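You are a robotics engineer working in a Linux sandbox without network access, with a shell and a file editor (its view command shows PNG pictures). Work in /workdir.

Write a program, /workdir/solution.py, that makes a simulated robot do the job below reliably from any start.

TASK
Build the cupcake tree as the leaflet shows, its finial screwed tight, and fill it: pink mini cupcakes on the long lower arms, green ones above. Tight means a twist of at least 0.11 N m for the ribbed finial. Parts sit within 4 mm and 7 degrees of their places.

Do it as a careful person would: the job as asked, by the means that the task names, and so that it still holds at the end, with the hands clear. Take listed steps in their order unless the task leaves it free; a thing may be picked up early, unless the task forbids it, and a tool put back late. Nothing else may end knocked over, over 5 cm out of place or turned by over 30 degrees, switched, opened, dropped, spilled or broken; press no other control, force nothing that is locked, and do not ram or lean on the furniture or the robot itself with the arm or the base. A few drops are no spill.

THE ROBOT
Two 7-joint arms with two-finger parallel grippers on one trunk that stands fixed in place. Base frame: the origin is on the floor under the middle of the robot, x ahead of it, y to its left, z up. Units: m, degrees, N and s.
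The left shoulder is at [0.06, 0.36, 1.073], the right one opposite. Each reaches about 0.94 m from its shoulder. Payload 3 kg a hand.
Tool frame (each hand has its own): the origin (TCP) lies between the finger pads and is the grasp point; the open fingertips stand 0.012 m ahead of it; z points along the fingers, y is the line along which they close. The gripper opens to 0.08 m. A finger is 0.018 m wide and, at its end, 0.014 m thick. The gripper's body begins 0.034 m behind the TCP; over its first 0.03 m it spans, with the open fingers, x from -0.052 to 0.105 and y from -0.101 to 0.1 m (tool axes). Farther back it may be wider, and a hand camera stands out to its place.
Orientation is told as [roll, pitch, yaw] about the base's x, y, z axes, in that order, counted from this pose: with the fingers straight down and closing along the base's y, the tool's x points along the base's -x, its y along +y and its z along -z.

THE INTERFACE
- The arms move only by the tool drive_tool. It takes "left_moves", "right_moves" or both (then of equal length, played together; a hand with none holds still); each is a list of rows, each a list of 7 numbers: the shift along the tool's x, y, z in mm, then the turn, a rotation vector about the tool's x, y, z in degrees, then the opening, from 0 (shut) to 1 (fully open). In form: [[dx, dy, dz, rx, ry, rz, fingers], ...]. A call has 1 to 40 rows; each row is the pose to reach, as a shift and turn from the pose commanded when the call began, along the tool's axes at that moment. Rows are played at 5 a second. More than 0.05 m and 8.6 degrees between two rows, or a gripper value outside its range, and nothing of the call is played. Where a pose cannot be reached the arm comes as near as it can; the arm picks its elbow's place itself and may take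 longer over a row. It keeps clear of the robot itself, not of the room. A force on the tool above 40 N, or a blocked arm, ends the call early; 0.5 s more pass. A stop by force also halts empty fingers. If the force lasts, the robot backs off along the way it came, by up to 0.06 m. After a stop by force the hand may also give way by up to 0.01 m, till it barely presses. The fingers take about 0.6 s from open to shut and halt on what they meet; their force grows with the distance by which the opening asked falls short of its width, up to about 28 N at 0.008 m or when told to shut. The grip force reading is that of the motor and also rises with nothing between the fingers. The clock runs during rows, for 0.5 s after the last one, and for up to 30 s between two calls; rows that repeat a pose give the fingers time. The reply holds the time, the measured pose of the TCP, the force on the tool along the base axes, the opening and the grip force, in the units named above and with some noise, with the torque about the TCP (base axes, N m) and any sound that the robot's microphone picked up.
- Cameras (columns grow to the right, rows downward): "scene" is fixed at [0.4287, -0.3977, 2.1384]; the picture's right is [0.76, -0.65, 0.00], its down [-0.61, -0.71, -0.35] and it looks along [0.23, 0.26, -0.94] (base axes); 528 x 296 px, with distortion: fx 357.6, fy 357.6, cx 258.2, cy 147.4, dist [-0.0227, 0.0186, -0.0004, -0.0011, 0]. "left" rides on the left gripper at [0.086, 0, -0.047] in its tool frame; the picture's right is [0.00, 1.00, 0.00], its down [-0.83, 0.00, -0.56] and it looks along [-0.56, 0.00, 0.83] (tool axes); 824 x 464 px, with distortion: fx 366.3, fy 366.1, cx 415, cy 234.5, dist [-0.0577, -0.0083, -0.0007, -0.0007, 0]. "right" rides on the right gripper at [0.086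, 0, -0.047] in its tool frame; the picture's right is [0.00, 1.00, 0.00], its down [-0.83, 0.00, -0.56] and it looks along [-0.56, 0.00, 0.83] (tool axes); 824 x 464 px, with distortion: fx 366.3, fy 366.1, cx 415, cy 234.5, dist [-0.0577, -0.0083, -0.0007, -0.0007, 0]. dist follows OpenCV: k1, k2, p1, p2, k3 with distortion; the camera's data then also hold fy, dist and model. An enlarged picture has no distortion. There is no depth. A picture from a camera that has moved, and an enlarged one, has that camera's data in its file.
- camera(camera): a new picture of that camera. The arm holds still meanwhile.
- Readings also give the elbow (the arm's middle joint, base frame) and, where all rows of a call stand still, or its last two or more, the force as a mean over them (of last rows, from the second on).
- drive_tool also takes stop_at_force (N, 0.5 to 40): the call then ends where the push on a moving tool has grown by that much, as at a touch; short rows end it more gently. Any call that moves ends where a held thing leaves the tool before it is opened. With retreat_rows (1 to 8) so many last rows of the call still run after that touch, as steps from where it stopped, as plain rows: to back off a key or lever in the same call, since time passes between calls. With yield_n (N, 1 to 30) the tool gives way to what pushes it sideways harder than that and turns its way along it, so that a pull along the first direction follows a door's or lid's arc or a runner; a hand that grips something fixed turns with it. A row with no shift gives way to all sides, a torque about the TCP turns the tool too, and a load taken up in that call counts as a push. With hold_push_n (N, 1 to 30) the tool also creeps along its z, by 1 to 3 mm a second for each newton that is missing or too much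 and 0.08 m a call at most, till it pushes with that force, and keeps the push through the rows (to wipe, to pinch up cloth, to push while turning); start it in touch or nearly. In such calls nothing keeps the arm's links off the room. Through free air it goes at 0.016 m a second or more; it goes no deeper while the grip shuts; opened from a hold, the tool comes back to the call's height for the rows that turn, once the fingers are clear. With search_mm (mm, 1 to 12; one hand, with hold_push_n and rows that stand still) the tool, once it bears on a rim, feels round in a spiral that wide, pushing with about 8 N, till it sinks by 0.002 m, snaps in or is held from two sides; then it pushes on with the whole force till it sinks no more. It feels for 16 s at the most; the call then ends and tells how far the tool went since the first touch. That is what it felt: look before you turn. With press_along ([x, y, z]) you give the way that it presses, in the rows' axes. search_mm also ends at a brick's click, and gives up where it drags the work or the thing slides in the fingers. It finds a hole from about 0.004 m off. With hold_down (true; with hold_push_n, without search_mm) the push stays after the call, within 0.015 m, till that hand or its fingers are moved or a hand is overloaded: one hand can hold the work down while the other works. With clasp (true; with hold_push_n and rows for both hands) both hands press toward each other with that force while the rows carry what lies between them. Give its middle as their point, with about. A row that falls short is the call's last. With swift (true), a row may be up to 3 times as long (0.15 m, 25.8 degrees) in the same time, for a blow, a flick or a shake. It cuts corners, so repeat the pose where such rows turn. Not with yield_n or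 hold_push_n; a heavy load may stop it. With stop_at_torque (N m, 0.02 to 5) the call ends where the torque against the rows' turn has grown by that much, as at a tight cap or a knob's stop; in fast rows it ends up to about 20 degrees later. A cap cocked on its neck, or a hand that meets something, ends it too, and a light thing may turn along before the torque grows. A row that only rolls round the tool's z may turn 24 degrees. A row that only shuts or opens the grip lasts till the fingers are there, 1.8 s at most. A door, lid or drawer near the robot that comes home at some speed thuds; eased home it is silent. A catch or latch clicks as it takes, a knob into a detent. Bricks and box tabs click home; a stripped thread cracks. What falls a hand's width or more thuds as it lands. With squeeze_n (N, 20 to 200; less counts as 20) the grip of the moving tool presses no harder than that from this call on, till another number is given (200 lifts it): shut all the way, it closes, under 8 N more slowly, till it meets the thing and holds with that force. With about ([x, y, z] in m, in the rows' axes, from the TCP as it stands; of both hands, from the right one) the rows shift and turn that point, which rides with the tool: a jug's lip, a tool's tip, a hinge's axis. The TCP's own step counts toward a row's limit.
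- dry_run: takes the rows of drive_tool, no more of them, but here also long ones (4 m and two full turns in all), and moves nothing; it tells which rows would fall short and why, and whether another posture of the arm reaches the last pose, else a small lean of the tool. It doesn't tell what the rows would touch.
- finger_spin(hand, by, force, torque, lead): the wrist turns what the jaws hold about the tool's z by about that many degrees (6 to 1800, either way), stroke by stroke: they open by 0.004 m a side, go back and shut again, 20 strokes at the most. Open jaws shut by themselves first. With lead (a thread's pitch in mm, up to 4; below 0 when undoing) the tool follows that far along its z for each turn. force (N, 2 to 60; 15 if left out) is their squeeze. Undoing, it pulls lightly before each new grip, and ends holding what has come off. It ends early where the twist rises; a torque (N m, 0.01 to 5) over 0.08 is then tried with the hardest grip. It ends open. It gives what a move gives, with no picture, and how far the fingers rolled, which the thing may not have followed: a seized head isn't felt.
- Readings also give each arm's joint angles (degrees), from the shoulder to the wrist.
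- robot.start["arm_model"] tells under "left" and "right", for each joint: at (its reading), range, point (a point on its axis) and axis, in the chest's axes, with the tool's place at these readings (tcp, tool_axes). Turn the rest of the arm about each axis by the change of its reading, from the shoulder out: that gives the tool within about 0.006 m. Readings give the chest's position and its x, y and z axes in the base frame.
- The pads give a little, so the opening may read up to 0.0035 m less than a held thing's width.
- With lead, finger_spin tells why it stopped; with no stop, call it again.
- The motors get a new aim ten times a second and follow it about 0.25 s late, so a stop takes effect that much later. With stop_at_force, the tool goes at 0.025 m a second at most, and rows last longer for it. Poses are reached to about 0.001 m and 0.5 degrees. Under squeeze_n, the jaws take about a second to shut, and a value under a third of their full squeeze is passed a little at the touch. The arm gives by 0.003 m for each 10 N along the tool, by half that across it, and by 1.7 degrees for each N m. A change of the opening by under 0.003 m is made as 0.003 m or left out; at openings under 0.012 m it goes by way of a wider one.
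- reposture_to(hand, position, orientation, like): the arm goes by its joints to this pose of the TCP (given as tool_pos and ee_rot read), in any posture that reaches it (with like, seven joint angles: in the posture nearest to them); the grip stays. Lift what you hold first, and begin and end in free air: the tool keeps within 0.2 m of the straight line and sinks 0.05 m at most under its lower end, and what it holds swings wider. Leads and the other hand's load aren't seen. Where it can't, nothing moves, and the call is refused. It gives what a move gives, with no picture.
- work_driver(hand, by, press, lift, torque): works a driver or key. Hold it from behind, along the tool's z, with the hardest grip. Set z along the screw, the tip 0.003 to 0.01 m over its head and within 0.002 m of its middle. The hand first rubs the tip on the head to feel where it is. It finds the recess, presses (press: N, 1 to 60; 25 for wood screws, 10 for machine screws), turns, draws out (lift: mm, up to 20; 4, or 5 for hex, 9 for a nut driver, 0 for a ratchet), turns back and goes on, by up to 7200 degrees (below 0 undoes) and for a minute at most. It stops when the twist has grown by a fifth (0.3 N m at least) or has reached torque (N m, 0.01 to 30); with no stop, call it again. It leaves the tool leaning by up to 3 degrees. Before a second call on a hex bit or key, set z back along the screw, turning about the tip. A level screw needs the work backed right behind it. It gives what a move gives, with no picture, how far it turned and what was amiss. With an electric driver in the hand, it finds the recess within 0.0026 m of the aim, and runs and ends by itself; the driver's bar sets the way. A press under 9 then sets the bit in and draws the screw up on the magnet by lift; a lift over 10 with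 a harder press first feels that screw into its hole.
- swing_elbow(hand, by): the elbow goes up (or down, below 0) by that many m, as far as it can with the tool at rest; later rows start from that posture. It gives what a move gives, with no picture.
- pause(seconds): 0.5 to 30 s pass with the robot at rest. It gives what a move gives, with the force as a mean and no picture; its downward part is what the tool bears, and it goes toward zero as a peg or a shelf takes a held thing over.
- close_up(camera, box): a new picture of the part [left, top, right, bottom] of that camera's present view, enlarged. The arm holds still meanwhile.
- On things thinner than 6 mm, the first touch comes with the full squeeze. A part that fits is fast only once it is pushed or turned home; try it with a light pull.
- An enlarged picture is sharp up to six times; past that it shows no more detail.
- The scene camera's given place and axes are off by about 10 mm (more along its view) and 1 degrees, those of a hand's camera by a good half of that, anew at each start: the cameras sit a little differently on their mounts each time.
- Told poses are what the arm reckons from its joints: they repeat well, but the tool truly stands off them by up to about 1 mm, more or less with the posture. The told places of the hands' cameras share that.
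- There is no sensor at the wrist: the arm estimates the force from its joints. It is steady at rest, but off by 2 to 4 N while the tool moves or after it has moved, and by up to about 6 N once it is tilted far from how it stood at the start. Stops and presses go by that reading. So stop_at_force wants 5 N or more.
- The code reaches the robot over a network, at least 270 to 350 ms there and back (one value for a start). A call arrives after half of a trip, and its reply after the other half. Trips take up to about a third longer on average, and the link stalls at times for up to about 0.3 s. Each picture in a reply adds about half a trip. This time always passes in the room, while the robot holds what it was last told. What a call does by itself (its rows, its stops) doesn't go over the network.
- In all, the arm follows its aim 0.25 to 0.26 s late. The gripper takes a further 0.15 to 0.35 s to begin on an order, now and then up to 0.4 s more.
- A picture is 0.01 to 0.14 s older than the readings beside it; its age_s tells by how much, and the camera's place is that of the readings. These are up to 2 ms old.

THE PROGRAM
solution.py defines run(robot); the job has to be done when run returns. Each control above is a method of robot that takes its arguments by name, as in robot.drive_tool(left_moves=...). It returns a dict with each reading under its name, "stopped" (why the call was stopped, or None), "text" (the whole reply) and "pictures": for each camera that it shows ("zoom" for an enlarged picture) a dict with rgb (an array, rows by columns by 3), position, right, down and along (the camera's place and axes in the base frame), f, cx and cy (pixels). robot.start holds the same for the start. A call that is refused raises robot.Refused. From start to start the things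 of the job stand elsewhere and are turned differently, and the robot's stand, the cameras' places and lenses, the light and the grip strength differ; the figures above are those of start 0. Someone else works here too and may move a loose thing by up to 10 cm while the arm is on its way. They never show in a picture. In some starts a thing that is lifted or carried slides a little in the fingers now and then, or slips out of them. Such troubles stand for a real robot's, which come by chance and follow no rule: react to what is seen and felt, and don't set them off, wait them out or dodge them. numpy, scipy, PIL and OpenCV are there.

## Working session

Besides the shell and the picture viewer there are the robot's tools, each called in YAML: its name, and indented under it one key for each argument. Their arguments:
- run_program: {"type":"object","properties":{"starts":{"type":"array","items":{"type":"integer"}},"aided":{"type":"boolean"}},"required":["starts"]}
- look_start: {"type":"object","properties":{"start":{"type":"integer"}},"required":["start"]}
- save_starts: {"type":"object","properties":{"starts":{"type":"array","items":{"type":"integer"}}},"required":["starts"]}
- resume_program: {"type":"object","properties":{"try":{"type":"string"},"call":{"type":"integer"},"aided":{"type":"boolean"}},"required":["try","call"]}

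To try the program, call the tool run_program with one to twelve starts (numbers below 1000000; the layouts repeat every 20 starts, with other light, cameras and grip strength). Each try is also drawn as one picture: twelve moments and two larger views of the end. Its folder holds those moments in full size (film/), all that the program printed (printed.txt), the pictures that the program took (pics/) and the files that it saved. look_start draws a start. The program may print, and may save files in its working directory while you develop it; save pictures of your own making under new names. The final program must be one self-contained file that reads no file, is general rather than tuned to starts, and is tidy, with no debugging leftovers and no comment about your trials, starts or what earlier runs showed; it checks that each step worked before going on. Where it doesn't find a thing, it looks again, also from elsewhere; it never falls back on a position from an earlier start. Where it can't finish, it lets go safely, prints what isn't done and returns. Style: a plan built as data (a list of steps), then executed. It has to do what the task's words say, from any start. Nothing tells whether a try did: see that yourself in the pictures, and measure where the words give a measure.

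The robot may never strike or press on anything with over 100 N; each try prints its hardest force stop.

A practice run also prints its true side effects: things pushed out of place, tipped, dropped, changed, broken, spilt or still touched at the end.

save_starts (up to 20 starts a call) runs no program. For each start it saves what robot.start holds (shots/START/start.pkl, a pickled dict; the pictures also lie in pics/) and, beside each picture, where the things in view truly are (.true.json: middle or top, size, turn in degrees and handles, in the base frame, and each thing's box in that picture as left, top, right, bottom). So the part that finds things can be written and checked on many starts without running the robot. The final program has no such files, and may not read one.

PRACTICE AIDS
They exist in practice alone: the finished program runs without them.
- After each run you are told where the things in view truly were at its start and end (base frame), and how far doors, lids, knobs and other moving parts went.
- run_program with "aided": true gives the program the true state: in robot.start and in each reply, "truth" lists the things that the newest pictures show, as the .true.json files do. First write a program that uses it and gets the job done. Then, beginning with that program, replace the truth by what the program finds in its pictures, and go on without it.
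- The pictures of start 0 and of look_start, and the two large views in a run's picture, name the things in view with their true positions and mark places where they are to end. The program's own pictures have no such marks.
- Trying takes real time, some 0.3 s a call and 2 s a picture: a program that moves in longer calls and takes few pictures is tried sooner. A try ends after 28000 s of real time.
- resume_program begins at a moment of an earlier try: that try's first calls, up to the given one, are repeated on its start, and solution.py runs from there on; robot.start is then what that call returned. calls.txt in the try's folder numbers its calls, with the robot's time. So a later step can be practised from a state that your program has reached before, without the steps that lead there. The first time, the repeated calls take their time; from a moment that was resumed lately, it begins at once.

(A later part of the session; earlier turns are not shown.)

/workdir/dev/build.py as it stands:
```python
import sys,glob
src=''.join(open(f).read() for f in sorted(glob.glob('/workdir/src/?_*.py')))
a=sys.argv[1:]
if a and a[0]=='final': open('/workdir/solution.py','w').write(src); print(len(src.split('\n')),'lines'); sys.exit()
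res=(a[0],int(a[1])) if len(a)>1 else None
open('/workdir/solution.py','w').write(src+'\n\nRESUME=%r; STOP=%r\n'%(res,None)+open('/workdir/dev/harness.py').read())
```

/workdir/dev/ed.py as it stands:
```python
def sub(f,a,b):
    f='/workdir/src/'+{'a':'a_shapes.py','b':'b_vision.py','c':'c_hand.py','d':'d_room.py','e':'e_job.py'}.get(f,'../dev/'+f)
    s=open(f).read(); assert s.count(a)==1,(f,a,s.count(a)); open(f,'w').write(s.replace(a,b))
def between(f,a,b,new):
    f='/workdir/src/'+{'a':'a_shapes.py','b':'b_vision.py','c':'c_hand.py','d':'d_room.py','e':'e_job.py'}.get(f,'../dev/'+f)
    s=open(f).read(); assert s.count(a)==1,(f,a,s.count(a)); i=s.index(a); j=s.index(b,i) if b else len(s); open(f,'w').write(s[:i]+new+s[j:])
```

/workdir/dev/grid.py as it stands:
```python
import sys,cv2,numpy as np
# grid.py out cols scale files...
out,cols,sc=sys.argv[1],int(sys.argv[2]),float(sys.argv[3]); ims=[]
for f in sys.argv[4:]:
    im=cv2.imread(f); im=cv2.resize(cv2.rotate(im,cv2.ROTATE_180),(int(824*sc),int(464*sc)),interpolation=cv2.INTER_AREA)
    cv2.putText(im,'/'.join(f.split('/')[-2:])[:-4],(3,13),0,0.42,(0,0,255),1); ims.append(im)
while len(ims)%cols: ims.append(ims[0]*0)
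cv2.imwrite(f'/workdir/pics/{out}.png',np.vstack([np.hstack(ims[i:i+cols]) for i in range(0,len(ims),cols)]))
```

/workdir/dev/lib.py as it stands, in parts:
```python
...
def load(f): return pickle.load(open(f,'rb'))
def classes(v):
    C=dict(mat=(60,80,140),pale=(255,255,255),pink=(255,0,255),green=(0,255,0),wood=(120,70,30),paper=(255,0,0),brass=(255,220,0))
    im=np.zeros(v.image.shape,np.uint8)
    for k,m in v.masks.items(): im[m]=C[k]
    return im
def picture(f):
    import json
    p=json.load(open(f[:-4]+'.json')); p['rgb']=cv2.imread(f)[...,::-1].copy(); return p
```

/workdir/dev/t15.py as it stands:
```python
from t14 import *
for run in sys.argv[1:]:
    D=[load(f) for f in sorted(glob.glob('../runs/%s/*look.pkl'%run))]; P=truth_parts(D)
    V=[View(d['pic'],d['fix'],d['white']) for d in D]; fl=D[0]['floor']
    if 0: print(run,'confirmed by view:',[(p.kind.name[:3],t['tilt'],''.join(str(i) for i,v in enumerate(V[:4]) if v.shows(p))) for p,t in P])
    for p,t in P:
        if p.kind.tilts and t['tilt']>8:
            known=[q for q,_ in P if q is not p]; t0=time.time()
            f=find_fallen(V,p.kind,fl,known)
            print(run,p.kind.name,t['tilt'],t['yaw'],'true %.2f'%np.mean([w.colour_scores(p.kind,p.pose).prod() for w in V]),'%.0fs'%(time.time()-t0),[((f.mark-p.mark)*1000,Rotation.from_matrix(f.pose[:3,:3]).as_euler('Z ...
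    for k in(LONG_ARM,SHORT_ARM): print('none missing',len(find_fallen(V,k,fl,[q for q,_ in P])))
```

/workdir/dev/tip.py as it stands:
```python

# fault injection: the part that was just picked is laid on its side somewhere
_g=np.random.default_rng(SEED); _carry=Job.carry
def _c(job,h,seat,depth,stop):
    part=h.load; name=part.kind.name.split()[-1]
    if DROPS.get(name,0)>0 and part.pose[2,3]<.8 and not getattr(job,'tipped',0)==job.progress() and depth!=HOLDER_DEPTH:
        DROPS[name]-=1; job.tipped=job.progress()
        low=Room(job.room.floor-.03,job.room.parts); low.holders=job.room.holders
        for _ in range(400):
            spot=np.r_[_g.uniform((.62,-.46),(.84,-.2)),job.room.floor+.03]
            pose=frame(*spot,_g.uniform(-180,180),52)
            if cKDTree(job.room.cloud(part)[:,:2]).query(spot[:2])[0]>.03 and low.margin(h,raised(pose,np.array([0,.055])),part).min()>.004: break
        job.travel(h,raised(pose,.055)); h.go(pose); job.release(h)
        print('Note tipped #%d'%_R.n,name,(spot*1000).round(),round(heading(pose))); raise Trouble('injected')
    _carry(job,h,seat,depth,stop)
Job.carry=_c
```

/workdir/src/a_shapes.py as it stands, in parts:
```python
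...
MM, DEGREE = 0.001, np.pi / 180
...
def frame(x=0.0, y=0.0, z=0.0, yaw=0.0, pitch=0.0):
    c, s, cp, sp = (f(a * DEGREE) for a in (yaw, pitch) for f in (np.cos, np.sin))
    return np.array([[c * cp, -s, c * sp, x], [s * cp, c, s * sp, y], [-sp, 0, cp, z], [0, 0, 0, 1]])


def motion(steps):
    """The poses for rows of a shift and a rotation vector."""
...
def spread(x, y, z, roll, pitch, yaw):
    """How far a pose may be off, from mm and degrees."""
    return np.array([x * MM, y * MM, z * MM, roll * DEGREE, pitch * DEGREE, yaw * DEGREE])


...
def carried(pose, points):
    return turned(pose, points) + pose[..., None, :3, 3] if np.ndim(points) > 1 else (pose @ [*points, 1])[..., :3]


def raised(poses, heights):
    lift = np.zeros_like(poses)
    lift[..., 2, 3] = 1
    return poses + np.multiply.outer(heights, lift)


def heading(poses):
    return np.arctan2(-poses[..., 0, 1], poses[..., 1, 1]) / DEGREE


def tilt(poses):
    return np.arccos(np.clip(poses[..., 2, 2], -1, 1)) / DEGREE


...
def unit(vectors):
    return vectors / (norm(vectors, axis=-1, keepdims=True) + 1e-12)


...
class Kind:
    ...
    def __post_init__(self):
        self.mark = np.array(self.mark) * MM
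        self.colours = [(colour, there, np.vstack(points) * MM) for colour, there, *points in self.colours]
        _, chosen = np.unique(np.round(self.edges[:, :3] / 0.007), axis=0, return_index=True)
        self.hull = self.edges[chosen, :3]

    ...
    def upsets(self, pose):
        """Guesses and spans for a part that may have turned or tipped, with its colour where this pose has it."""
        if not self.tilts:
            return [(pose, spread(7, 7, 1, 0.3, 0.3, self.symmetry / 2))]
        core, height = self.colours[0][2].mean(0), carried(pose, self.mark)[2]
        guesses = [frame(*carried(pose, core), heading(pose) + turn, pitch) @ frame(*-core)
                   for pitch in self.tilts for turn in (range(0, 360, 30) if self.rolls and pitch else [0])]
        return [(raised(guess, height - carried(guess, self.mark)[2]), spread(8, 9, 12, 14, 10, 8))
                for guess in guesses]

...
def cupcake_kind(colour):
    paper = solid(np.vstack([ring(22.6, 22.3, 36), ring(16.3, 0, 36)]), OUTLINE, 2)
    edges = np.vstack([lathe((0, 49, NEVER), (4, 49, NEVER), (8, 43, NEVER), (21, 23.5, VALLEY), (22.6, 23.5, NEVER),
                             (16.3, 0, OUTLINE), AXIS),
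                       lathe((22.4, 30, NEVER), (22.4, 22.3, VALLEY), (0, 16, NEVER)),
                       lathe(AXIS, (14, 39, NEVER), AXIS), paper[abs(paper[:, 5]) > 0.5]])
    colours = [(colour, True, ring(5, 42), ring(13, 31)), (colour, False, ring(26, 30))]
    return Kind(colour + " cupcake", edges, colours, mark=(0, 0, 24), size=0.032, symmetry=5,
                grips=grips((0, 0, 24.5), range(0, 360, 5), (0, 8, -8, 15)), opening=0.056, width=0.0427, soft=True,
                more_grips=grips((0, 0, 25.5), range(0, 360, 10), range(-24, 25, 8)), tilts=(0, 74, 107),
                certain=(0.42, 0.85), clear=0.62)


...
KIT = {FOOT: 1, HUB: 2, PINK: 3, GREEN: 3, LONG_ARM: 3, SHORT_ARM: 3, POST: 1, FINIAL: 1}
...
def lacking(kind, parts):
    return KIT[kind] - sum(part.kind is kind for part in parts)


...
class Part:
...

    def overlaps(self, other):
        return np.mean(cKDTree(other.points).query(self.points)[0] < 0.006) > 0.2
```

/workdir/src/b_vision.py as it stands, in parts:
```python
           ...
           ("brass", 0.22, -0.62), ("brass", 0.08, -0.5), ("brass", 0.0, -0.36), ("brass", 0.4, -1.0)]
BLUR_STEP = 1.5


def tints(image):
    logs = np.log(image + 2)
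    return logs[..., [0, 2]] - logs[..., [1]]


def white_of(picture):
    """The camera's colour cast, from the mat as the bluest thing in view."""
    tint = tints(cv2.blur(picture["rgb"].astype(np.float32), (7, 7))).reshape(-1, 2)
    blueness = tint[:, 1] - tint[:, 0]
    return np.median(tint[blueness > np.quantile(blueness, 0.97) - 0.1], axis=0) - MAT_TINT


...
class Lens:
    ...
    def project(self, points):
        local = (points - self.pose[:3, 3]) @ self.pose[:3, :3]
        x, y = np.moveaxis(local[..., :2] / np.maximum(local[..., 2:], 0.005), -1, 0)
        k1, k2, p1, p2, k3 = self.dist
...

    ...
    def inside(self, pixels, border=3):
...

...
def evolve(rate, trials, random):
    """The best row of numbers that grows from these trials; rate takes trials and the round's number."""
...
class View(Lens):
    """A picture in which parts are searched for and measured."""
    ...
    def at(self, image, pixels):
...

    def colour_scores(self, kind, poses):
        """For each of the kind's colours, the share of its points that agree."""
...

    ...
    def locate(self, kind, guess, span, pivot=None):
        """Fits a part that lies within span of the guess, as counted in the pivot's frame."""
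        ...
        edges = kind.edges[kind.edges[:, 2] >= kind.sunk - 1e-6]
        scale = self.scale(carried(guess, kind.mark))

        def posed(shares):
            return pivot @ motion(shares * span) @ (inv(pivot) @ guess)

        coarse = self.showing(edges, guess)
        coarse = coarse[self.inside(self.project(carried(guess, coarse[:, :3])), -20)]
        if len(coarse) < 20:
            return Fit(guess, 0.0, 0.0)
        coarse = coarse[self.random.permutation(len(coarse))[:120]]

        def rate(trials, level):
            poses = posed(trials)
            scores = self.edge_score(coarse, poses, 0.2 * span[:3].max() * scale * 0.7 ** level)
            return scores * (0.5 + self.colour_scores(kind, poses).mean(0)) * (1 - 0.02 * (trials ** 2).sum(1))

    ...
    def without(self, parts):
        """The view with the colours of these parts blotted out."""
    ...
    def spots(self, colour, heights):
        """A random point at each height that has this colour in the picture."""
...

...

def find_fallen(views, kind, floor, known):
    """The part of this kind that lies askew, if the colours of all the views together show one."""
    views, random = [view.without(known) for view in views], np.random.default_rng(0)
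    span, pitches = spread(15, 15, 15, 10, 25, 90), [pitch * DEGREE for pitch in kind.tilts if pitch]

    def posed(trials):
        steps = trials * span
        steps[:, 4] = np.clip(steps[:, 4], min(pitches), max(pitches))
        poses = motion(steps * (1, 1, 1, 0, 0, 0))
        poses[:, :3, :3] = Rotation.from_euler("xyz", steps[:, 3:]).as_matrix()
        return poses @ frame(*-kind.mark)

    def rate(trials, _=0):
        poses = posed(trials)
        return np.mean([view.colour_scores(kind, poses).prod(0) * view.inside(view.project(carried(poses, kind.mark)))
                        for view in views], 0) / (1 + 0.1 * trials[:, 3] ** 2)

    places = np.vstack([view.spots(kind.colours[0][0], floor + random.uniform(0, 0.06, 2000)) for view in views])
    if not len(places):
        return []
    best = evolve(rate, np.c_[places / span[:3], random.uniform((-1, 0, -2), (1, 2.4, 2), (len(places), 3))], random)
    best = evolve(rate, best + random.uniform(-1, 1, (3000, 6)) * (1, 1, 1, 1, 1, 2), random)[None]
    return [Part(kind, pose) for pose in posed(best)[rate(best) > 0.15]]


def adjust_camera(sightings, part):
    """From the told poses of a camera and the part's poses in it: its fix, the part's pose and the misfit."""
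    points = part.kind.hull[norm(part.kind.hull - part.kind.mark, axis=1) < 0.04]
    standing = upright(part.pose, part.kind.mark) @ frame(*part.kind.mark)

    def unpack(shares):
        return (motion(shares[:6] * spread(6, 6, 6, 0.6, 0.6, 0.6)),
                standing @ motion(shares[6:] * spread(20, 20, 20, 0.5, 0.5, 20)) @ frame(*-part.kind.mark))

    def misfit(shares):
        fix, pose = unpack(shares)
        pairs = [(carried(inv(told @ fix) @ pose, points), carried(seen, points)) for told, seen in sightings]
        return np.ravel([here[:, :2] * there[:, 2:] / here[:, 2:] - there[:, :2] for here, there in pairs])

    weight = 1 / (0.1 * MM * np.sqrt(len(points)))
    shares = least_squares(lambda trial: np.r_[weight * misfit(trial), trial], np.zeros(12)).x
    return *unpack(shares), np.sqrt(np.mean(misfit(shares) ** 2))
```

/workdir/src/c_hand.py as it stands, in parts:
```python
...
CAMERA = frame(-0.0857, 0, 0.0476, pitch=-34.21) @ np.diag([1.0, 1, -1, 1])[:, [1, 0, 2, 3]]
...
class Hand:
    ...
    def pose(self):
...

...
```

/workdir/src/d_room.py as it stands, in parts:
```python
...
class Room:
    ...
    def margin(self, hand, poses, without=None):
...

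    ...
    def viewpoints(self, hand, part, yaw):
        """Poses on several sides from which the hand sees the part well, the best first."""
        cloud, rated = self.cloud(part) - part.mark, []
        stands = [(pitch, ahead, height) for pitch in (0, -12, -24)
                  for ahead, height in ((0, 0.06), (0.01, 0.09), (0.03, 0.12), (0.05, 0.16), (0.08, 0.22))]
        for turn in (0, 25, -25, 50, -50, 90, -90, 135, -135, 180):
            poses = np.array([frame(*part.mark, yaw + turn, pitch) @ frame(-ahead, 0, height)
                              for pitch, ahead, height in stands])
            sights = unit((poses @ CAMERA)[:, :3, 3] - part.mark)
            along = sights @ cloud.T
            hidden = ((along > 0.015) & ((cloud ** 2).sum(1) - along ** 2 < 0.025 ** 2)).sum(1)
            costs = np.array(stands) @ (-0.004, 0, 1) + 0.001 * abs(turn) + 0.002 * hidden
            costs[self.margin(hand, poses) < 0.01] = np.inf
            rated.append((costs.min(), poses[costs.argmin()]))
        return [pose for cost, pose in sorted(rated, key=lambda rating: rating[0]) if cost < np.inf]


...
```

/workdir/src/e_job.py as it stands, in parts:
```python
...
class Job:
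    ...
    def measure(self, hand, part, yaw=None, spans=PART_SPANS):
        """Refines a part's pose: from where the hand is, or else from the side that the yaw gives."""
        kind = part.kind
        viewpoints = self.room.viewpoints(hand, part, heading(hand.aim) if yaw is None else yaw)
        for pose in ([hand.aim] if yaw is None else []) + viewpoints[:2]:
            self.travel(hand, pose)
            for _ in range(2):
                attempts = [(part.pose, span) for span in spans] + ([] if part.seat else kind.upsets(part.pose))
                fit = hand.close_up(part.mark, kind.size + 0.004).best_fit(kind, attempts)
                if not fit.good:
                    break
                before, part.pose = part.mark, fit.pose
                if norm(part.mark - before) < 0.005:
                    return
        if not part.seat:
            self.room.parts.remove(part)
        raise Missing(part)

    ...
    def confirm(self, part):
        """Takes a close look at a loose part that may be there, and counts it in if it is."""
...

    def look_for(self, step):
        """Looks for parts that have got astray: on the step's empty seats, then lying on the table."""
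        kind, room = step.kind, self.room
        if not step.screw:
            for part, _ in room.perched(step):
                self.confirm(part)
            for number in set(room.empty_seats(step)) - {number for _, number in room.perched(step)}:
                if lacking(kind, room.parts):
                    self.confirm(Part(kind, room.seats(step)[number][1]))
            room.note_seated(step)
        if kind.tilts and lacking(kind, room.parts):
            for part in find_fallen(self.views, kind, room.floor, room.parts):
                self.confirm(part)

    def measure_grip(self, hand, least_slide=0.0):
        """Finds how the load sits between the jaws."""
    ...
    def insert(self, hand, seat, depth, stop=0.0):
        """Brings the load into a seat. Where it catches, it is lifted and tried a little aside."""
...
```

```bash
cd /workdir; cat > /tmp/e6.py <<'EOF'
import sys; sys.path.insert(0,'/workdir/dev')
from ed import *
sub('a','tilts=(0, 74, 107),','tilts=(0, 74, 107, 130),')
sub('a','''    def overlaps(self, other):''','''    def faces(self, cameras):
        """Whether its top shows from these poses."""
        return unit(cameras[..., :3, 3] - self.mark) @ self.pose[:3, 2] > -0.25

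    def overlaps(self, other):''')
sub('d','''            costs[self.margin(hand, poses) < 0.01] = np.inf''','''            costs[(self.margin(hand, poses) < 0.01) | ~part.faces(poses @ CAMERA)] = np.inf''')
sub('e','''([hand.aim] if yaw is None else [])''','''([hand.aim] if yaw is None and part.faces(hand.aim @ CAMERA) else [])''')
EOF
python3 /tmp/e6.py; cd dev; ls ../runs/035_start17/pics | tail -70 | grep png | tr '\n' ' '; cat > t25.py <<'EOF'
from lib import *
import random
K={k.name:k for k in KIT}
def job(f):
    d=load(f); k=K[d['kind']]
    if d['pivot'] is not None or not k.rolls or tilt(d['fit'])>10: return
    v=View(d['pic'],d['fix'],d['white']); f0=v.locate(k,d['guess'],spread(3,3,1,1,1,4))
    if not f0.good: return
    fits=[v.locate(k,*a) for a in k.upsets(d['guess'])]
    ly=max([x for x in fits if x.good and tilt(x.pose)>40],key=lambda x:x.edges,default=None)
    return (k.name[:3],round(f0.edges,2),round(fits[0].edges,2),round(float(tilt(fits[0].pose))),)+((round(ly.edges,2),round(ly.colours,2),round(float(tilt(ly.pose))),f) if ly else (0,0,0,f))
if __name__=='__main__':
    fs=[f for n in('pink','green','finial') for f in sorted(glob.glob('../runs/02[04]_start*/*_%s.pkl'%n))]; random.seed(0); random.shuffle(fs)
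    from multiprocessing import Pool
    R=[r for r in Pool(8).map(job,fs[:420]) if r]; pickle.dump(R,open('/tmp/t25.pk','wb'))
    for n in('pin','gre','fin'):
        A=np.array([r[1:7] for r in R if r[0]==n],float); k=[k for k in KIT if k.name[:3]==n][0]
        print(n,len(A),'up',np.quantile(A[:,0],[0,.05,.5]),'wide',np.quantile(A[:,1],[0,.05,.5]),'widetilt',np.quantile(A[:,2],[.5,.95,1]),'lying',np.quantile(A[:,3],[.5,.95,1]),'below clear',(A[:,0]<k.clear).sum(),'lying wins',(A[:,3]>A[:,0]+.1).sum(),((A[:,3]>A[:,0]+.1)&(A[:,0]<k.clear)).sum())
    for r in R:
        if r[4]>r[1]+.05: print(r)
EOF
nproc; time python3 t25.py
```

```text
682_zoom.png 685_zoom.png 687_zoom.png 690_zoom.png 692_zoom.png 695_zoom.png 697_left.png 699_right.png 701_left.png 703_right.png 705_left.png 707_right.png 710_left.png 712_right.png 715_zoom.png 717_zoom.png 720_zoom.png 722_zoom.png 725_zoom.png 727_zoom.png 730_left.png 732_right.png 734_left.png 736_right.png 738_left.png 740_right.png 742_left.png 745_right.png 748_zoom.png 750_zoom.png 753_zoom.png 755_zoom.png 758_zoom.png 760_zoom.png 763_zoom.png 2
pin 102 up [0.64 0.68 0.75] wide [0.45 0.54 0.71] widetilt [ 4. 13. 16.] lying [0.73 0.9  0.97] below clear 0 lying wins 14 0
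gre 75 up [0.66 0.69 0.74] wide [0.47 0.56 0.71] widetilt [ 4.  13.3 16. ] lying [0.73 0.91 0.97] below clear 0 lying wins 11 0
fin 27 up [0.49 0.51 0.57] wide [0.48 0.52 0.58] widetilt [1. 3. 4.] lying [0.47 0.61 0.67] below clear 1 lying wins 0 0
('gre', np.float64(0.71), np.float64(0.68), 0, np.float64(0.78), np.float64(0.88), 134, '../runs/020_start13/375_green.pkl')
('gre', np.float64(0.73), np.float64(0.87), 0, np.float64(0.88), np.float64(0.92), 131, '../runs/024_start18/409_green.pkl')
('gre', np.float64(0.7), np.float64(0.66), 0, np.float64(0.82), np.float64(1.0), 135, '../runs/024_start7/365_green.pkl')
('pin', np.float64(0.74), np.float64(0.74), 1, np.float64(0.82), np.float64(1.0), 130, '../runs/020_start15/327_pink.pkl')
('pin', np.float64(0.75), np.float64(0.71), 9, np.float64(0.97), np.float64(1.0), 137, '../runs/020_start19/368_pink.pkl')
('pin', np.float64(0.82), np.float64(0.75), 5, np.float64(0.94), np.float64(1.0), 135, '../runs/024_start3/352_pink.pkl')
('pin', np.float64(0.66), np.float64(0.75), 4, np.float64(0.97), np.float64(1.0), 144, '../runs/020_start22/276_pink.pkl')
('pin', np.float64(0.73), np.float64(0.72), 0, np.float64(0.86), np.float64(1.0), 137, '../runs/024_start17/306_pink.pkl')
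('gre', np.float64(0.74), np.float64(0.57), 9, np.float64(0.91), np.float64(1.0), 137, '../runs/020_start13/390_green.pkl')
('pin', np.float64(0.69), np.float64(0.69), 2, np.float64(0.76), np.float64(0.76), 127, '../runs/020_start21/303_pink.pkl')
('pin', np.float64(0.81), np.float64(0.65), 8, np.float64(0.88), np.float64(1.0), 140, '../runs/024_start17/322_pink.pkl')
('pin', np.float64(0.66), np.float64(0.66), 6, np.float64(0.81), np.float64(1.0), 137, '../runs/020_start22/291_pink.pkl')
('gre', np.float64(0.7), np.float64(0.56), 10, np.float64(0.83), np.float64(1.0), 136, '../runs/020_start20/368_green.pkl')
('gre', np.float64(0.74), np.float64(0.77), 0, np.float64(0.94), np.float64(0.92), 129, '../runs/020_start19/411_green.pkl')
('gre', np.float64(0.66), np.float64(0.55), 15, np.float64(0.97), np.float64(0.88), 134, '../runs/024_start18/403_green.pkl')
('gre', np.float64(0.8), np.float64(0.84), 0, np.float64(0.92), np.float64(1.0), 133, '../runs/020_start11/360_green.pkl')
('pin', np.float64(0.69), np.float64(0.68), 5, np.float64(0.8), np.float64(1.0), 137, '../runs/020_start16/243_pink.pkl')
('gre', np.float64(0.76), np.float64(0.71), 3, np.float64(0.88), np.float64(1.0), 146, '../runs/020_start13/371_green.pkl')
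('pin', np.float64(0.74), np.float64(0.82), 0, np.float64(0.8), np.float64(1.0), 135, '../runs/020_start11/263_pink.pkl')
('pin', np.float64(0.75), np.float64(0.6), 14, np.float32(0.88), np.float64(0.96), 134, '../runs/020_start16/280_pink.pkl')
('pin', np.float64(0.65), np.float64(0.6), 6, np.float64(0.77), np.float64(1.0), 140, '../runs/020_start20/253_pink.pkl')
('fin', np.float64(0.58), np.float64(0.6), 1, np.float64(0.67), np.float64(0.89), 110, '../runs/024_start18/277_finial.pkl')
('pin', np.float64(0.76), np.float64(0.63), 4, np.float64(0.9), np.float64(1.0), 131, '../runs/024_start18/319_pink.pkl')
('gre', np.float64(0.74), np.float64(0.68), 4, np.float64(0.84), np.float64(0.92), 136, '../runs/024_start3/395_green.pkl')
('pin', np.float64(0.76), np.float64(0.64), 8, np.float64(0.95), np.float64(1.0), 138, '../runs/020_start13/298_pink.pkl')
('gre', np.float64(0.78), np.float64(0.78), 1, np.float64(0.95), np.float64(1.0), 131, '../runs/020_start19/446_green.pkl')
('pin', np.float64(0.79), np.float64(0.64), 4, np.float64(0.88), np.float64(0.88), 135, '../runs/024_start3/312_pink.pkl')
('pin', np.float64(0.68), np.float64(0.72), 5, np.float64(0.79), np.float64(1.0), 145, '../runs/024_start18/297_pink.pkl')
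('pin', np.float64(0.78), np.float64(0.47), 14, np.float64(0.84), np.float64(1.0), 130, '../runs/020_start20/295_pink.pkl')
('pin', np.float64(0.73), np.float64(0.8), 2, np.float64(0.79), np.float64(1.0), 129, '../runs/024_start17/328_pink.pkl')
('pin', np.float64(0.79), np.float64(0.67), 3, np.float64(0.88), np.float64(1.0), 133, '../runs/020_start22/323_pink.pkl')
('pin', np.float64(0.74), np.float64(0.76), 0, np.float64(0.91), np.float64(1.0), 135, '../runs/024_start7/275_pink.pkl')
('pin', np.float64(0.73), np.float64(0.45), 15, np.float64(0.79), np.float64(0.92), 135, '../runs/020_start15/284_pink.pkl')
('gre', np.float64(0.74), np.float64(0.69), 0, np.float64(0.81), np.float64(1.0), 132, '../runs/020_start22/403_green.pkl')
('pin', np.float64(0.77), np.float64(0.78), 1, np.float64(0.85), np.float64(0.76), 134, '../runs/020_start16/298_pink.pkl')
('gre', np.float64(0.74), np.float64(0.71), 0, np.float64(0.88), np.float64(1.0), 128, '../runs/020_start19/432_green.pkl')
('gre', np.float64(0.72), np.float64(0.74), 4, np.float64(0.82), np.float64(1.0), 132, '../runs/020_start11/356_green.pkl')
('pin', np.float64(0.68), np.float64(0.76), 4, np.float64(0.8), np.float64(1.0), 132, '../runs/020_start16/320_pink.pkl')
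('pin', np.float64(0.74), np.float64(0.77), 0, np.float64(0.85), np.float64(1.0), 134, '../runs/020_start16/303_pink.pkl')
('gre', np.float64(0.68), np.float64(0.66), 6, np.float64(0.83), np.float64(1.0), 144, '../runs/020_start22/379_green.pkl')
real	6m21.477s
user	12m26.759s
sys	0m6.876s
```

```bash
cd /workdir/dev; python3 grid.py g1 2 0.8 ../runs/035_start17/pics/{699,703,707,712}_right.png
```

```text
(no output)
```

View /workdir/pics/g1.png

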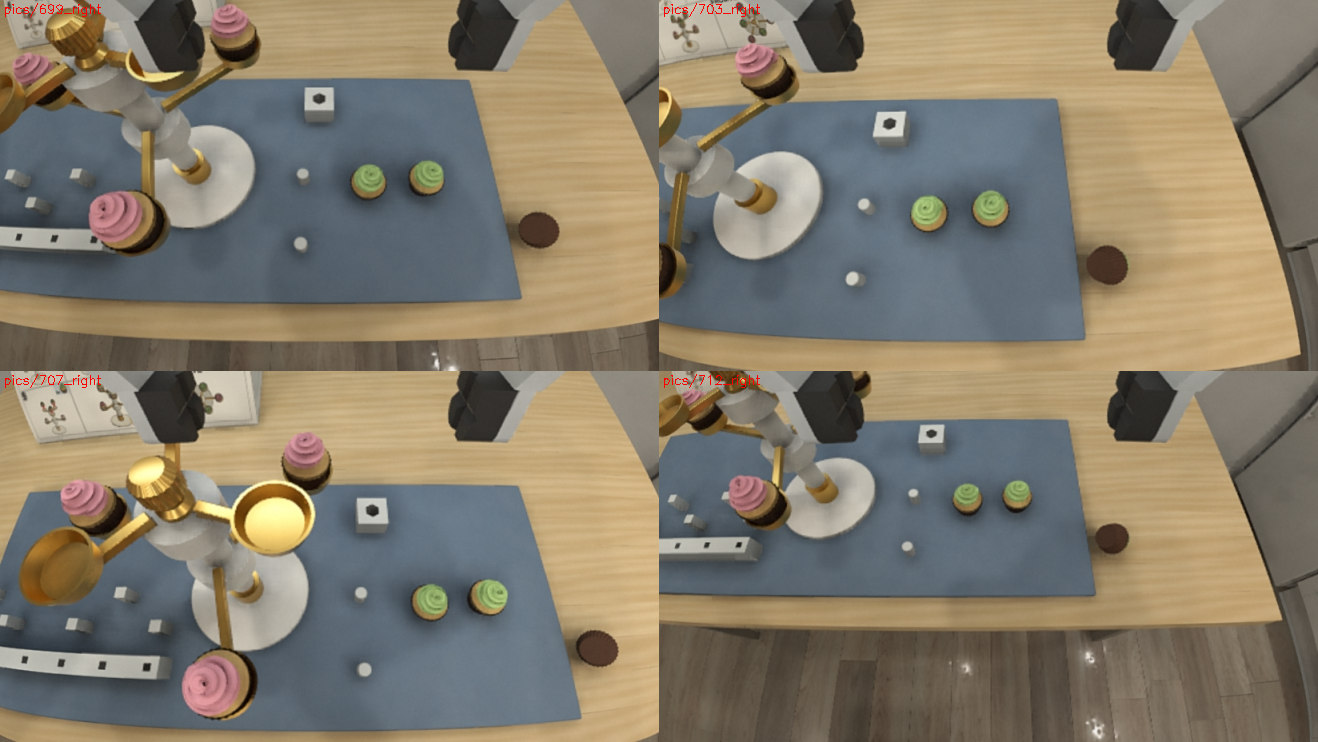

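```bash
cd /workdir; cat > /tmp/e7.py <<'EOF'
import sys; sys.path.insert(0,'/workdir/dev')
from ed import *
sub('a','tilts=(0, 74, 107, 130),','tilts=(0, 74, 107),')
sub('a','''        """Whether its top shows from these poses."""
        return unit(cameras[..., :3, 3] - self.mark) @ self.pose[:3, 2] > -0.25
''','''        """Whether its top shows from these poses."""
        return unit(cameras[..., :3, 3] - self.mark) @ self.pose[:3, 2] > -0.3
''')
sub('b','        if len(coarse) < 20:','        if len(coarse) < 20 or not Part(kind, guess).faces(self.pose):')
between('b','def find_fallen(','def adjust_camera','''def find_fallen(views, kind, floor, known):
    """Guesses for a part of this kind that lies askew, if the colours of all the views together show one."""
    views, random = [view.without(known) for view in views], np.random.default_rng(0)
    span, pitches = spread(15, 15, 15, 10, 25, 90), [pitch * DEGREE for pitch in kind.tilts if pitch]

    def posed(trials):
        steps = trials * span
        steps[:, 2] = np.clip(steps[:, 2], floor, floor + 0.06)
        steps[:, 4] = np.clip(steps[:, 4], min(pitches), max(pitches))
        poses = motion(steps * (1, 1, 1, 0, 0, 0))
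        poses[:, :3, :3] = Rotation.from_euler("xyz", steps[:, 3:]).as_matrix()
        return poses @ frame(*-kind.core)

    def rate(trials, _=0):
        poses = posed(trials)
        return np.mean([view.colour_scores(kind, poses).prod(0) * view.inside(view.project(carried(poses, kind.mark)))
                        for view in views], 0) / (1 + 0.1 * trials[:, 3] ** 2)

    places = np.vstack([view.spots(kind.colours[0][0], floor + random.uniform(0, 0.06, 2000)) for view in views])
    places = places[places[:, 0] < FARTHEST]
    if not len(places):
        return []
    best = evolve(rate, np.c_[places / span[:3], random.uniform((-1, 0, -2), (1, 2.4, 2), (len(places), 3))], random)
    best = evolve(rate, best + random.uniform(-1, 1, (3000, 6)) * (1, 1, 1, 1, 1, 2), random)[None]
    if rate(best)[0] < 0.15:
        return []
    return [Part(kind, pose) for pose in posed(np.r_[best, best + (0, 0, 0, 0, 0, 2)][:2 if kind.rolls else 1])]


''')
sub('b','BLUR_STEP = 1.5\n','BLUR_STEP = 1.5\nFARTHEST = 0.93  # how far ahead a part can be reached\n')
sub('a','''        _, chosen = np.unique''','''        self.core = self.colours[0][2].mean(0)  # the middle of its first colour
        _, chosen = np.unique''')
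sub('a','''        core, height = self.colours[0][2].mean(0), carried(pose, self.mark)[2]
        guesses = [frame(*carried(pose, core), heading(pose) + turn, pitch) @ frame(*-core)
''','''        guesses = [frame(*carried(pose, self.core), heading(pose) + turn, pitch) @ frame(*-self.core)
''')
sub('a','''        return [(raised(guess, height - carried(guess, self.mark)[2]), spread(8, 9, 12, 14, 10, 8))
                for guess in guesses]''','''        return [(raised(guess, carried(pose - guess, self.mark)[2]), spread(8, 9, 12, 14, 10, 8)) for guess in guesses]''')
sub('a','with its colour where this pose has it','with its core where this pose has it')
sub('e','''        if kind.tilts and lacking(kind, room.parts):
            for part in find_fallen(self.views, kind, room.floor, room.parts):
                self.confirm(part)
''','''        if kind.tilts and lacking(kind, room.parts):
            for part in find_fallen(self.views, kind, room.floor, room.parts):
                if lacking(kind, room.parts):
                    self.confirm(part)
''')
sub('t25.py','fs[:420]','fs[:130]'); sub('t25.py','if r[4]>r[1]+.05: print(r)','if r[4]>r[1]+.1: print(*r)')
EOF
python3 /tmp/e7.py; cd dev; time python3 t25.py; ls ../runs/*/*look.pkl | cut -d/ -f3 | uniq -c
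```

```text
pin 41 up [0.64 0.66 0.75] wide [0.55 0.58 0.72] widetilt [ 4.  9. 13.] lying [0.54 0.66 0.67] below clear 0 lying wins 0 0
gre 31 up [0.66 0.69 0.74] wide [0.53 0.55 0.71] widetilt [ 3.  14.5 16. ] lying [0.55 0.68 0.71] below clear 0 lying wins 0 0
fin 9 up [0.51 0.52 0.56] wide [0.48 0.5  0.55] widetilt [3. 3. 3.] lying [0.41 0.5  0.54] below clear 0 lying wins 0 0
      8 021_start1
      8 021_start2
      8 021_start3
      8 021_start4
      8 029_start17
real	1m25.613s
user	2m45.934s
sys	0m2.817s
```

```bash
cd /workdir; cat > /tmp/e8.py <<'EOF'
import sys; sys.path.insert(0,'/workdir/dev')
from ed import *
sub('a','''        return [(raised(guess, carried(pose - guess, self.mark)[2]), spread(8, 9, 12, 14, 10, 8)) for guess in guesses]''','''        guesses = [raised(guess, carried(pose - guess, self.mark)[2]) for guess in guesses]
        return [(guesses[0], spread(9, 9, 12, 1, 1, 8))] + [(guess, spread(8, 9, 12, 14, 10, 8)) for guess in guesses]''')
EOF
python3 /tmp/e8.py; cd dev; cat t14.py | head -20; python3 t15.py 021_start1 021_start2 021_start3 021_start4 029_start17 2>&1 | cut -c1-260
```

```text
# one arm unknown, all others known: which candidate wins under the rating over all views?
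from lib import *
TRUE={'foot':('cupcake tree foot',(0,0,.02)),'post':('six-sided post',(0,0,.104)),'hub':('arm hub',(0,0,.04)),'long arm':('long cup arm',(.055,0,-.0017)),'short arm':('short cup arm',(.035,0,-.0017)),
 'pink cupcake':('pink mini cupcake',(0,0,.0243)),'green cupcake':('green mini cupcake',(0,0,.0243)),'finial':('finial',(0,0,.018))}
def truth_parts(D):
    T={}
    for d in D:
        for t in d['truth']: T[tuple(t['centre'])]=t
    P=[]
    for t in T.values():
        for k in KIT:
            n,c=TRUE[k.name]
            if n in t['name']: P.append((Part(k,frame(*t['centre'],t['yaw'],t['tilt'] if k.tilts else 0)@frame(*-np.array(c))),t))
    if not any(p.kind is FINIAL for p,_ in P): P.append((Part(FINIAL,frame(.8,-.31,.75)),dict(tilt=0)))
    return P
if __name__=='__main__':
  for run in sys.argv[1:]:
    D=[load(f) for f in sorted(glob.glob('../runs/%s/*look.pkl'%run))]; P=truth_parts(D)
    V=[View(d['pic'],d['fix'],d['white']) for d in D]; fl=D[0]['floor']
    for p,t in P:
021_start1 long arm 10 0.0 true 0.51 1s [(array([-3.42, -0.77, -2.51]), array([ 0.82,  8.  , -0.68]))]
021_start1 short arm 10 0.0 true 0.46 1s [(array([ 1.83, -1.49, -8.21]), array([0.39, 8.  , 1.43]))]
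021_start1 short arm 18 0.0 true 0.53 1s [(array([-2.8 , -1.67, -4.47]), array([ 1.89, 18.01,  1.2 ]))]
none missing 0
none missing 0
021_start2 long arm 9 0.0 true 0.51 1s [(array([-2.17,  0.04, -2.39]), array([ 0.84,  8.  , -0.  ]))]
021_start2 long arm 9 0.0 true 0.78 1s [(array([-0.88, -1.47, -2.58]), array([-1.19,  8.  , -0.68]))]
none missing 0
none missing 0
021_start3 long arm 9 0.0 true 0.61 1s [(array([ 1.72,  2.13, -4.12]), array([2.61, 8.  , 1.5 ]))]
021_start3 long arm 15 1.0 true 0.75 1s [(array([-1.05,  1.2 , -2.79]), array([ 0.43, 14.16,  0.85]))]
021_start3 short arm 50 -7.0 true 0.34 1s [(array([ 1.84,  5.88, -3.25]), array([ 4.6 , 50.  ,  3.21]))]
none missing 1
none missing 1
021_start4 long arm 9 0.0 true 0.51 1s [(array([-0.1 ,  0.38, -4.39]), array([ 2.17,  8.  , -0.01]))]
021_start4 long arm 9 0.0 true 0.82 1s [(array([-0.36,  0.49, -0.63]), array([ 0.14,  8.  , -0.23]))]
none missing 0
none missing 0
029_start17 green cupcake 74 -61.0 true 0.31 0s [(array([ 4.34, -0.66, -2.36]), array([78.91, 74.  ,  0.25])), (array([ 9.07, 22.91, -2.36]), array([-101.09,   74.  ,    0.25]))]
none missing 0
none missing 0
```

```bash
cd /workdir; sed -i 's/_g.uniform((.62,-.46),(.84,-.2))/_g.uniform((.63,-.43),(.84,-.2))/; s/180),52)/180),48)/' dev/tip.py; python3 dev/build.py 024_start17 342; (echo "SEED=3; DROPS={'cupcake':4}"; cat dev/tip.py) >> solution.py; grep "==" runs/024_start17/log.txt | tr '\n' ';'
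```

```text
== foot call 37 t 84;== post call 53 t 133;== lower hub call 73 t 164;== long arms call 94 t 199;== long arms call 115 t 235;== long arms call 139 t 285;== long arms call 156 t 318;== upper hub call 177 t 357;== short arms call 196 t 394;== short arms call 215 t 426;== short arms call 231 t 458;== short arms call 252 t 499;== short arms call 258 t 514;== finial call 280 t 556;== pink cupcakes call 300 t 761;== pink cupcakes call 321 t 795;== pink cupcakes call 342 t 831;== pink cupcakes call 359 t 864;== pink cupcakes call 368 t 882;== pink cupcakes call 377 t 900;== pink cupcakes call 386 t 916;
```

resume_program:
  try: "024_start17"
  call: 342
  aided: true

```text
start 17: the program ran to its end; ended at 1505 s after 353 calls; force stops 0; side effects: none; picture: runs/036_start17/film.png
truly, at the start (base frame, m): cupcake tree foot middle [0.795, -0.05, 0.77], turned -60.0 degrees; six-sided post middle [0.855, -0.21, 0.858], turned -90.0 degrees; arm hub middle [0.655, -0.19, 0.79], turned -90.0 degrees; long cup arm middle [0.71, 0.322, 0.778], turned 0.0 degrees; pink mini cupcake middle [0.655, -0.272, 0.774], turned -90.0 degrees; long cup arm middle [0.71, 0.214, 0.778], turned 0.0 degrees; pink mini cupcake middle [0.655, -0.347, 0.774], turned -90.0 degrees; long cup arm middle [0.71, 0.106, 0.778], turned 0.0 degrees; pink mini cupcake middle [0.655, -0.422, 0.774], turned -90.0 degrees; arm hub middle [0.743, -0.19, 0.79], turned -90.0 degrees; short cup arm middle [0.69, 0.268, 0.778], turned 0.0 degrees; green mini cupcake middle [0.73, -0.272, 0.774], turned -90.0 degrees; short cup arm middle [0.69, 0.16, 0.778], turned 0.0 degrees; green mini cupcake middle [0.73, -0.347, 0.774], turned -90.0 degrees; short cup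 arm middle [0.69, 0.052, 0.778], turned 0.0 degrees; green mini cupcake middle [0.73, -0.422, 0.774], turned -90.0 degrees
truly, at the end (base frame, m): cupcake tree foot middle [0.751, -0.05, 0.77], turned -45.0 degrees; six-sided post middle [0.751, -0.05, 0.866], turned -106.0 degrees; arm hub middle [0.751, -0.05, 0.836], turned -47.0 degrees; long cup arm middle [0.677, -0.068, 0.873], turned -166.0 degrees; pink mini cupcake middle [0.828, -0.131, 0.91], turned -82.0 degrees; long cup arm middle [0.772, 0.023, 0.873], turned 73.0 degrees; pink mini cupcake middle [0.643, -0.076, 0.911], turned -127.0 degrees; long cup arm middle [0.803, -0.105, 0.873], turned -47.0 degrees; pink mini cupcake middle [0.783, 0.057, 0.911], turned -164.0 degrees; arm hub middle [0.751, -0.05, 0.916], turned -106.0 degrees; short cup arm middle [0.712, -0.01, 0.954], turned 134.0 degrees; green mini cupcake middle [0.821, -0.033, 0.991], turned -69.0 degrees; short cup arm middle [0.735, -0.104, 0.954], turned -106.0 degrees; green mini cupcake middle [0.737, -0.384, 0.77], turned -134.0 degrees; short cup arm middle [0.805, -0.037, 0.954], turned 14.0 degrees; green mini cupcake middle [0.731, -0.119, 0.991], turned 45.0 degrees
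Note tipped #382 cupcake [ 648. -376.  780.] 108
Setback: injected
Note stand_up #406 pink cupcake [ 641. -344.  770.] tilt 130 heading 105
Note stood #422 [ 665. -316.  774.] tilt 71
Note stand_up #422 pink cupcake [ 665. -316.  774.] tilt 71 heading -54
Note stood #438 [ 652. -295.  774.] tilt 0
Note tipped #473 cupcake [ 708. -410.  780.] -110
Setback: injected
Note tipped #514 cupcake [ 801. -241.  780.] -89
Setback: injected
Note stand_up #543 green cupcake [ 803. -275.  771.] tilt 129 heading -87
Note stood #558 [ 655. -397.  773.] tilt 71
Note stand_up #558 green cupcake [ 655. -397.  773.] tilt 71 heading 85
Note stood #573 [ 652. -423.  774.] tilt 0
Note tipped #610 cupcake [ 731. -351.  780.] -86
Setback: injected
Setback: a green cupcake is not to be found
Setback: a green cupcake is not to be found
Setback: a green cupcake is not to be found
Setback: a green cupcake is not to be found
Not done: green cupcakes
calls 695 time 1505.0 cpu 93 wall 1056
```

```bash
cd /workdir/dev; cat > t26.py <<'EOF'
from lib import *
K={k.name:k for k in KIT}
for run in sorted(glob.glob('../runs/02[04]_start*')):
    out=[];T=[]
    for f in sorted(glob.glob(run+'/*_pink.pkl')+glob.glob(run+'/*_green.pkl')):
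        d=load(f)
        if d['pivot'] is None or len(out)>=3: continue
        v=View(d['pic'],d['fix'],d['white']); cam=carried(inv(d['fit']),v.pose[:3,3]); a=np.arctan2(cam[1],cam[0])+np.linspace(-.6,.6,9)
        P=np.vstack([np.c_[r*np.cos(a),r*np.sin(a),np.full(9,z)] for r,z in((17.7,5),(19,10),(20.4,15))])*MM
        px=v.project(carried(d['fit'],P)); out.append(v.at(v.masks['paper'],px).mean()); c=v.at(v.image,px); T.append(np.r_[np.median(c,0),np.median(tints(c)-d['white'],0)])
    if out: print(run[8:],np.array(out),np.median(T,0))
EOF
python3 t26.py; cat > /tmp/m.py <<'EOF'
import sys; sys.path.insert(0,'/workdir/dev')
from t22 import *
ims=[]
for f in ['035_start17/pics/699_right.png','027_start28/pics/419_right.png']:
    p=picture('/workdir/runs/'+f); w=white_of(p); v=View(p,np.eye(4),w); ims.append(np.hstack([p['rgb'],classes(v)]))
cv2.imwrite('/workdir/pics/g1.png',cv2.resize(np.vstack(ims)[::-1,::-1,::-1],None,fx=.8,fy=.8))
EOF
python3 /tmp/m.py
```

```text
020_start11 [0.78 1.   1.  ] [65.58 43.19 30.18  0.37 -0.28]
020_start13 [0.63 0.96 1.  ] [63.55 41.33 31.54  0.36 -0.23]
020_start15 [0.67 1.   1.  ] [62.43 41.35 30.29  0.35 -0.25]
020_start16 [0.74 0.96 1.  ] [55.86 36.74 25.65  0.36 -0.27]
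020_start19 [0.93 1.   0.96] [49.47 34.91 27.83  0.36 -0.24]
020_start20 [0.74 0.96 1.  ] [53.35 33.85 22.84  0.39 -0.31]
020_start21 [0.81 1.   1.  ] [50.5  30.38 20.69  0.37 -0.28]
020_start22 [0.74 0.93 1.  ] [65.99 45.36 34.79  0.35 -0.26]
024_start17 [1.   0.96 1.  ] [53.28 34.63 23.8   0.37 -0.28]
024_start18 [0.85 0.85 1.  ] [57.42 41.29 30.23  0.35 -0.25]
024_start3 [0.85 0.81 1.  ] [73.04 49.85 35.58  0.34 -0.21]
024_start7 [0.93 0.81 1.  ] [43.45 30.58 22.7   0.36 -0.26]
024_start9 [0.85 0.81 1.  ] [56.42 36.05 25.49  0.37 -0.28]
```

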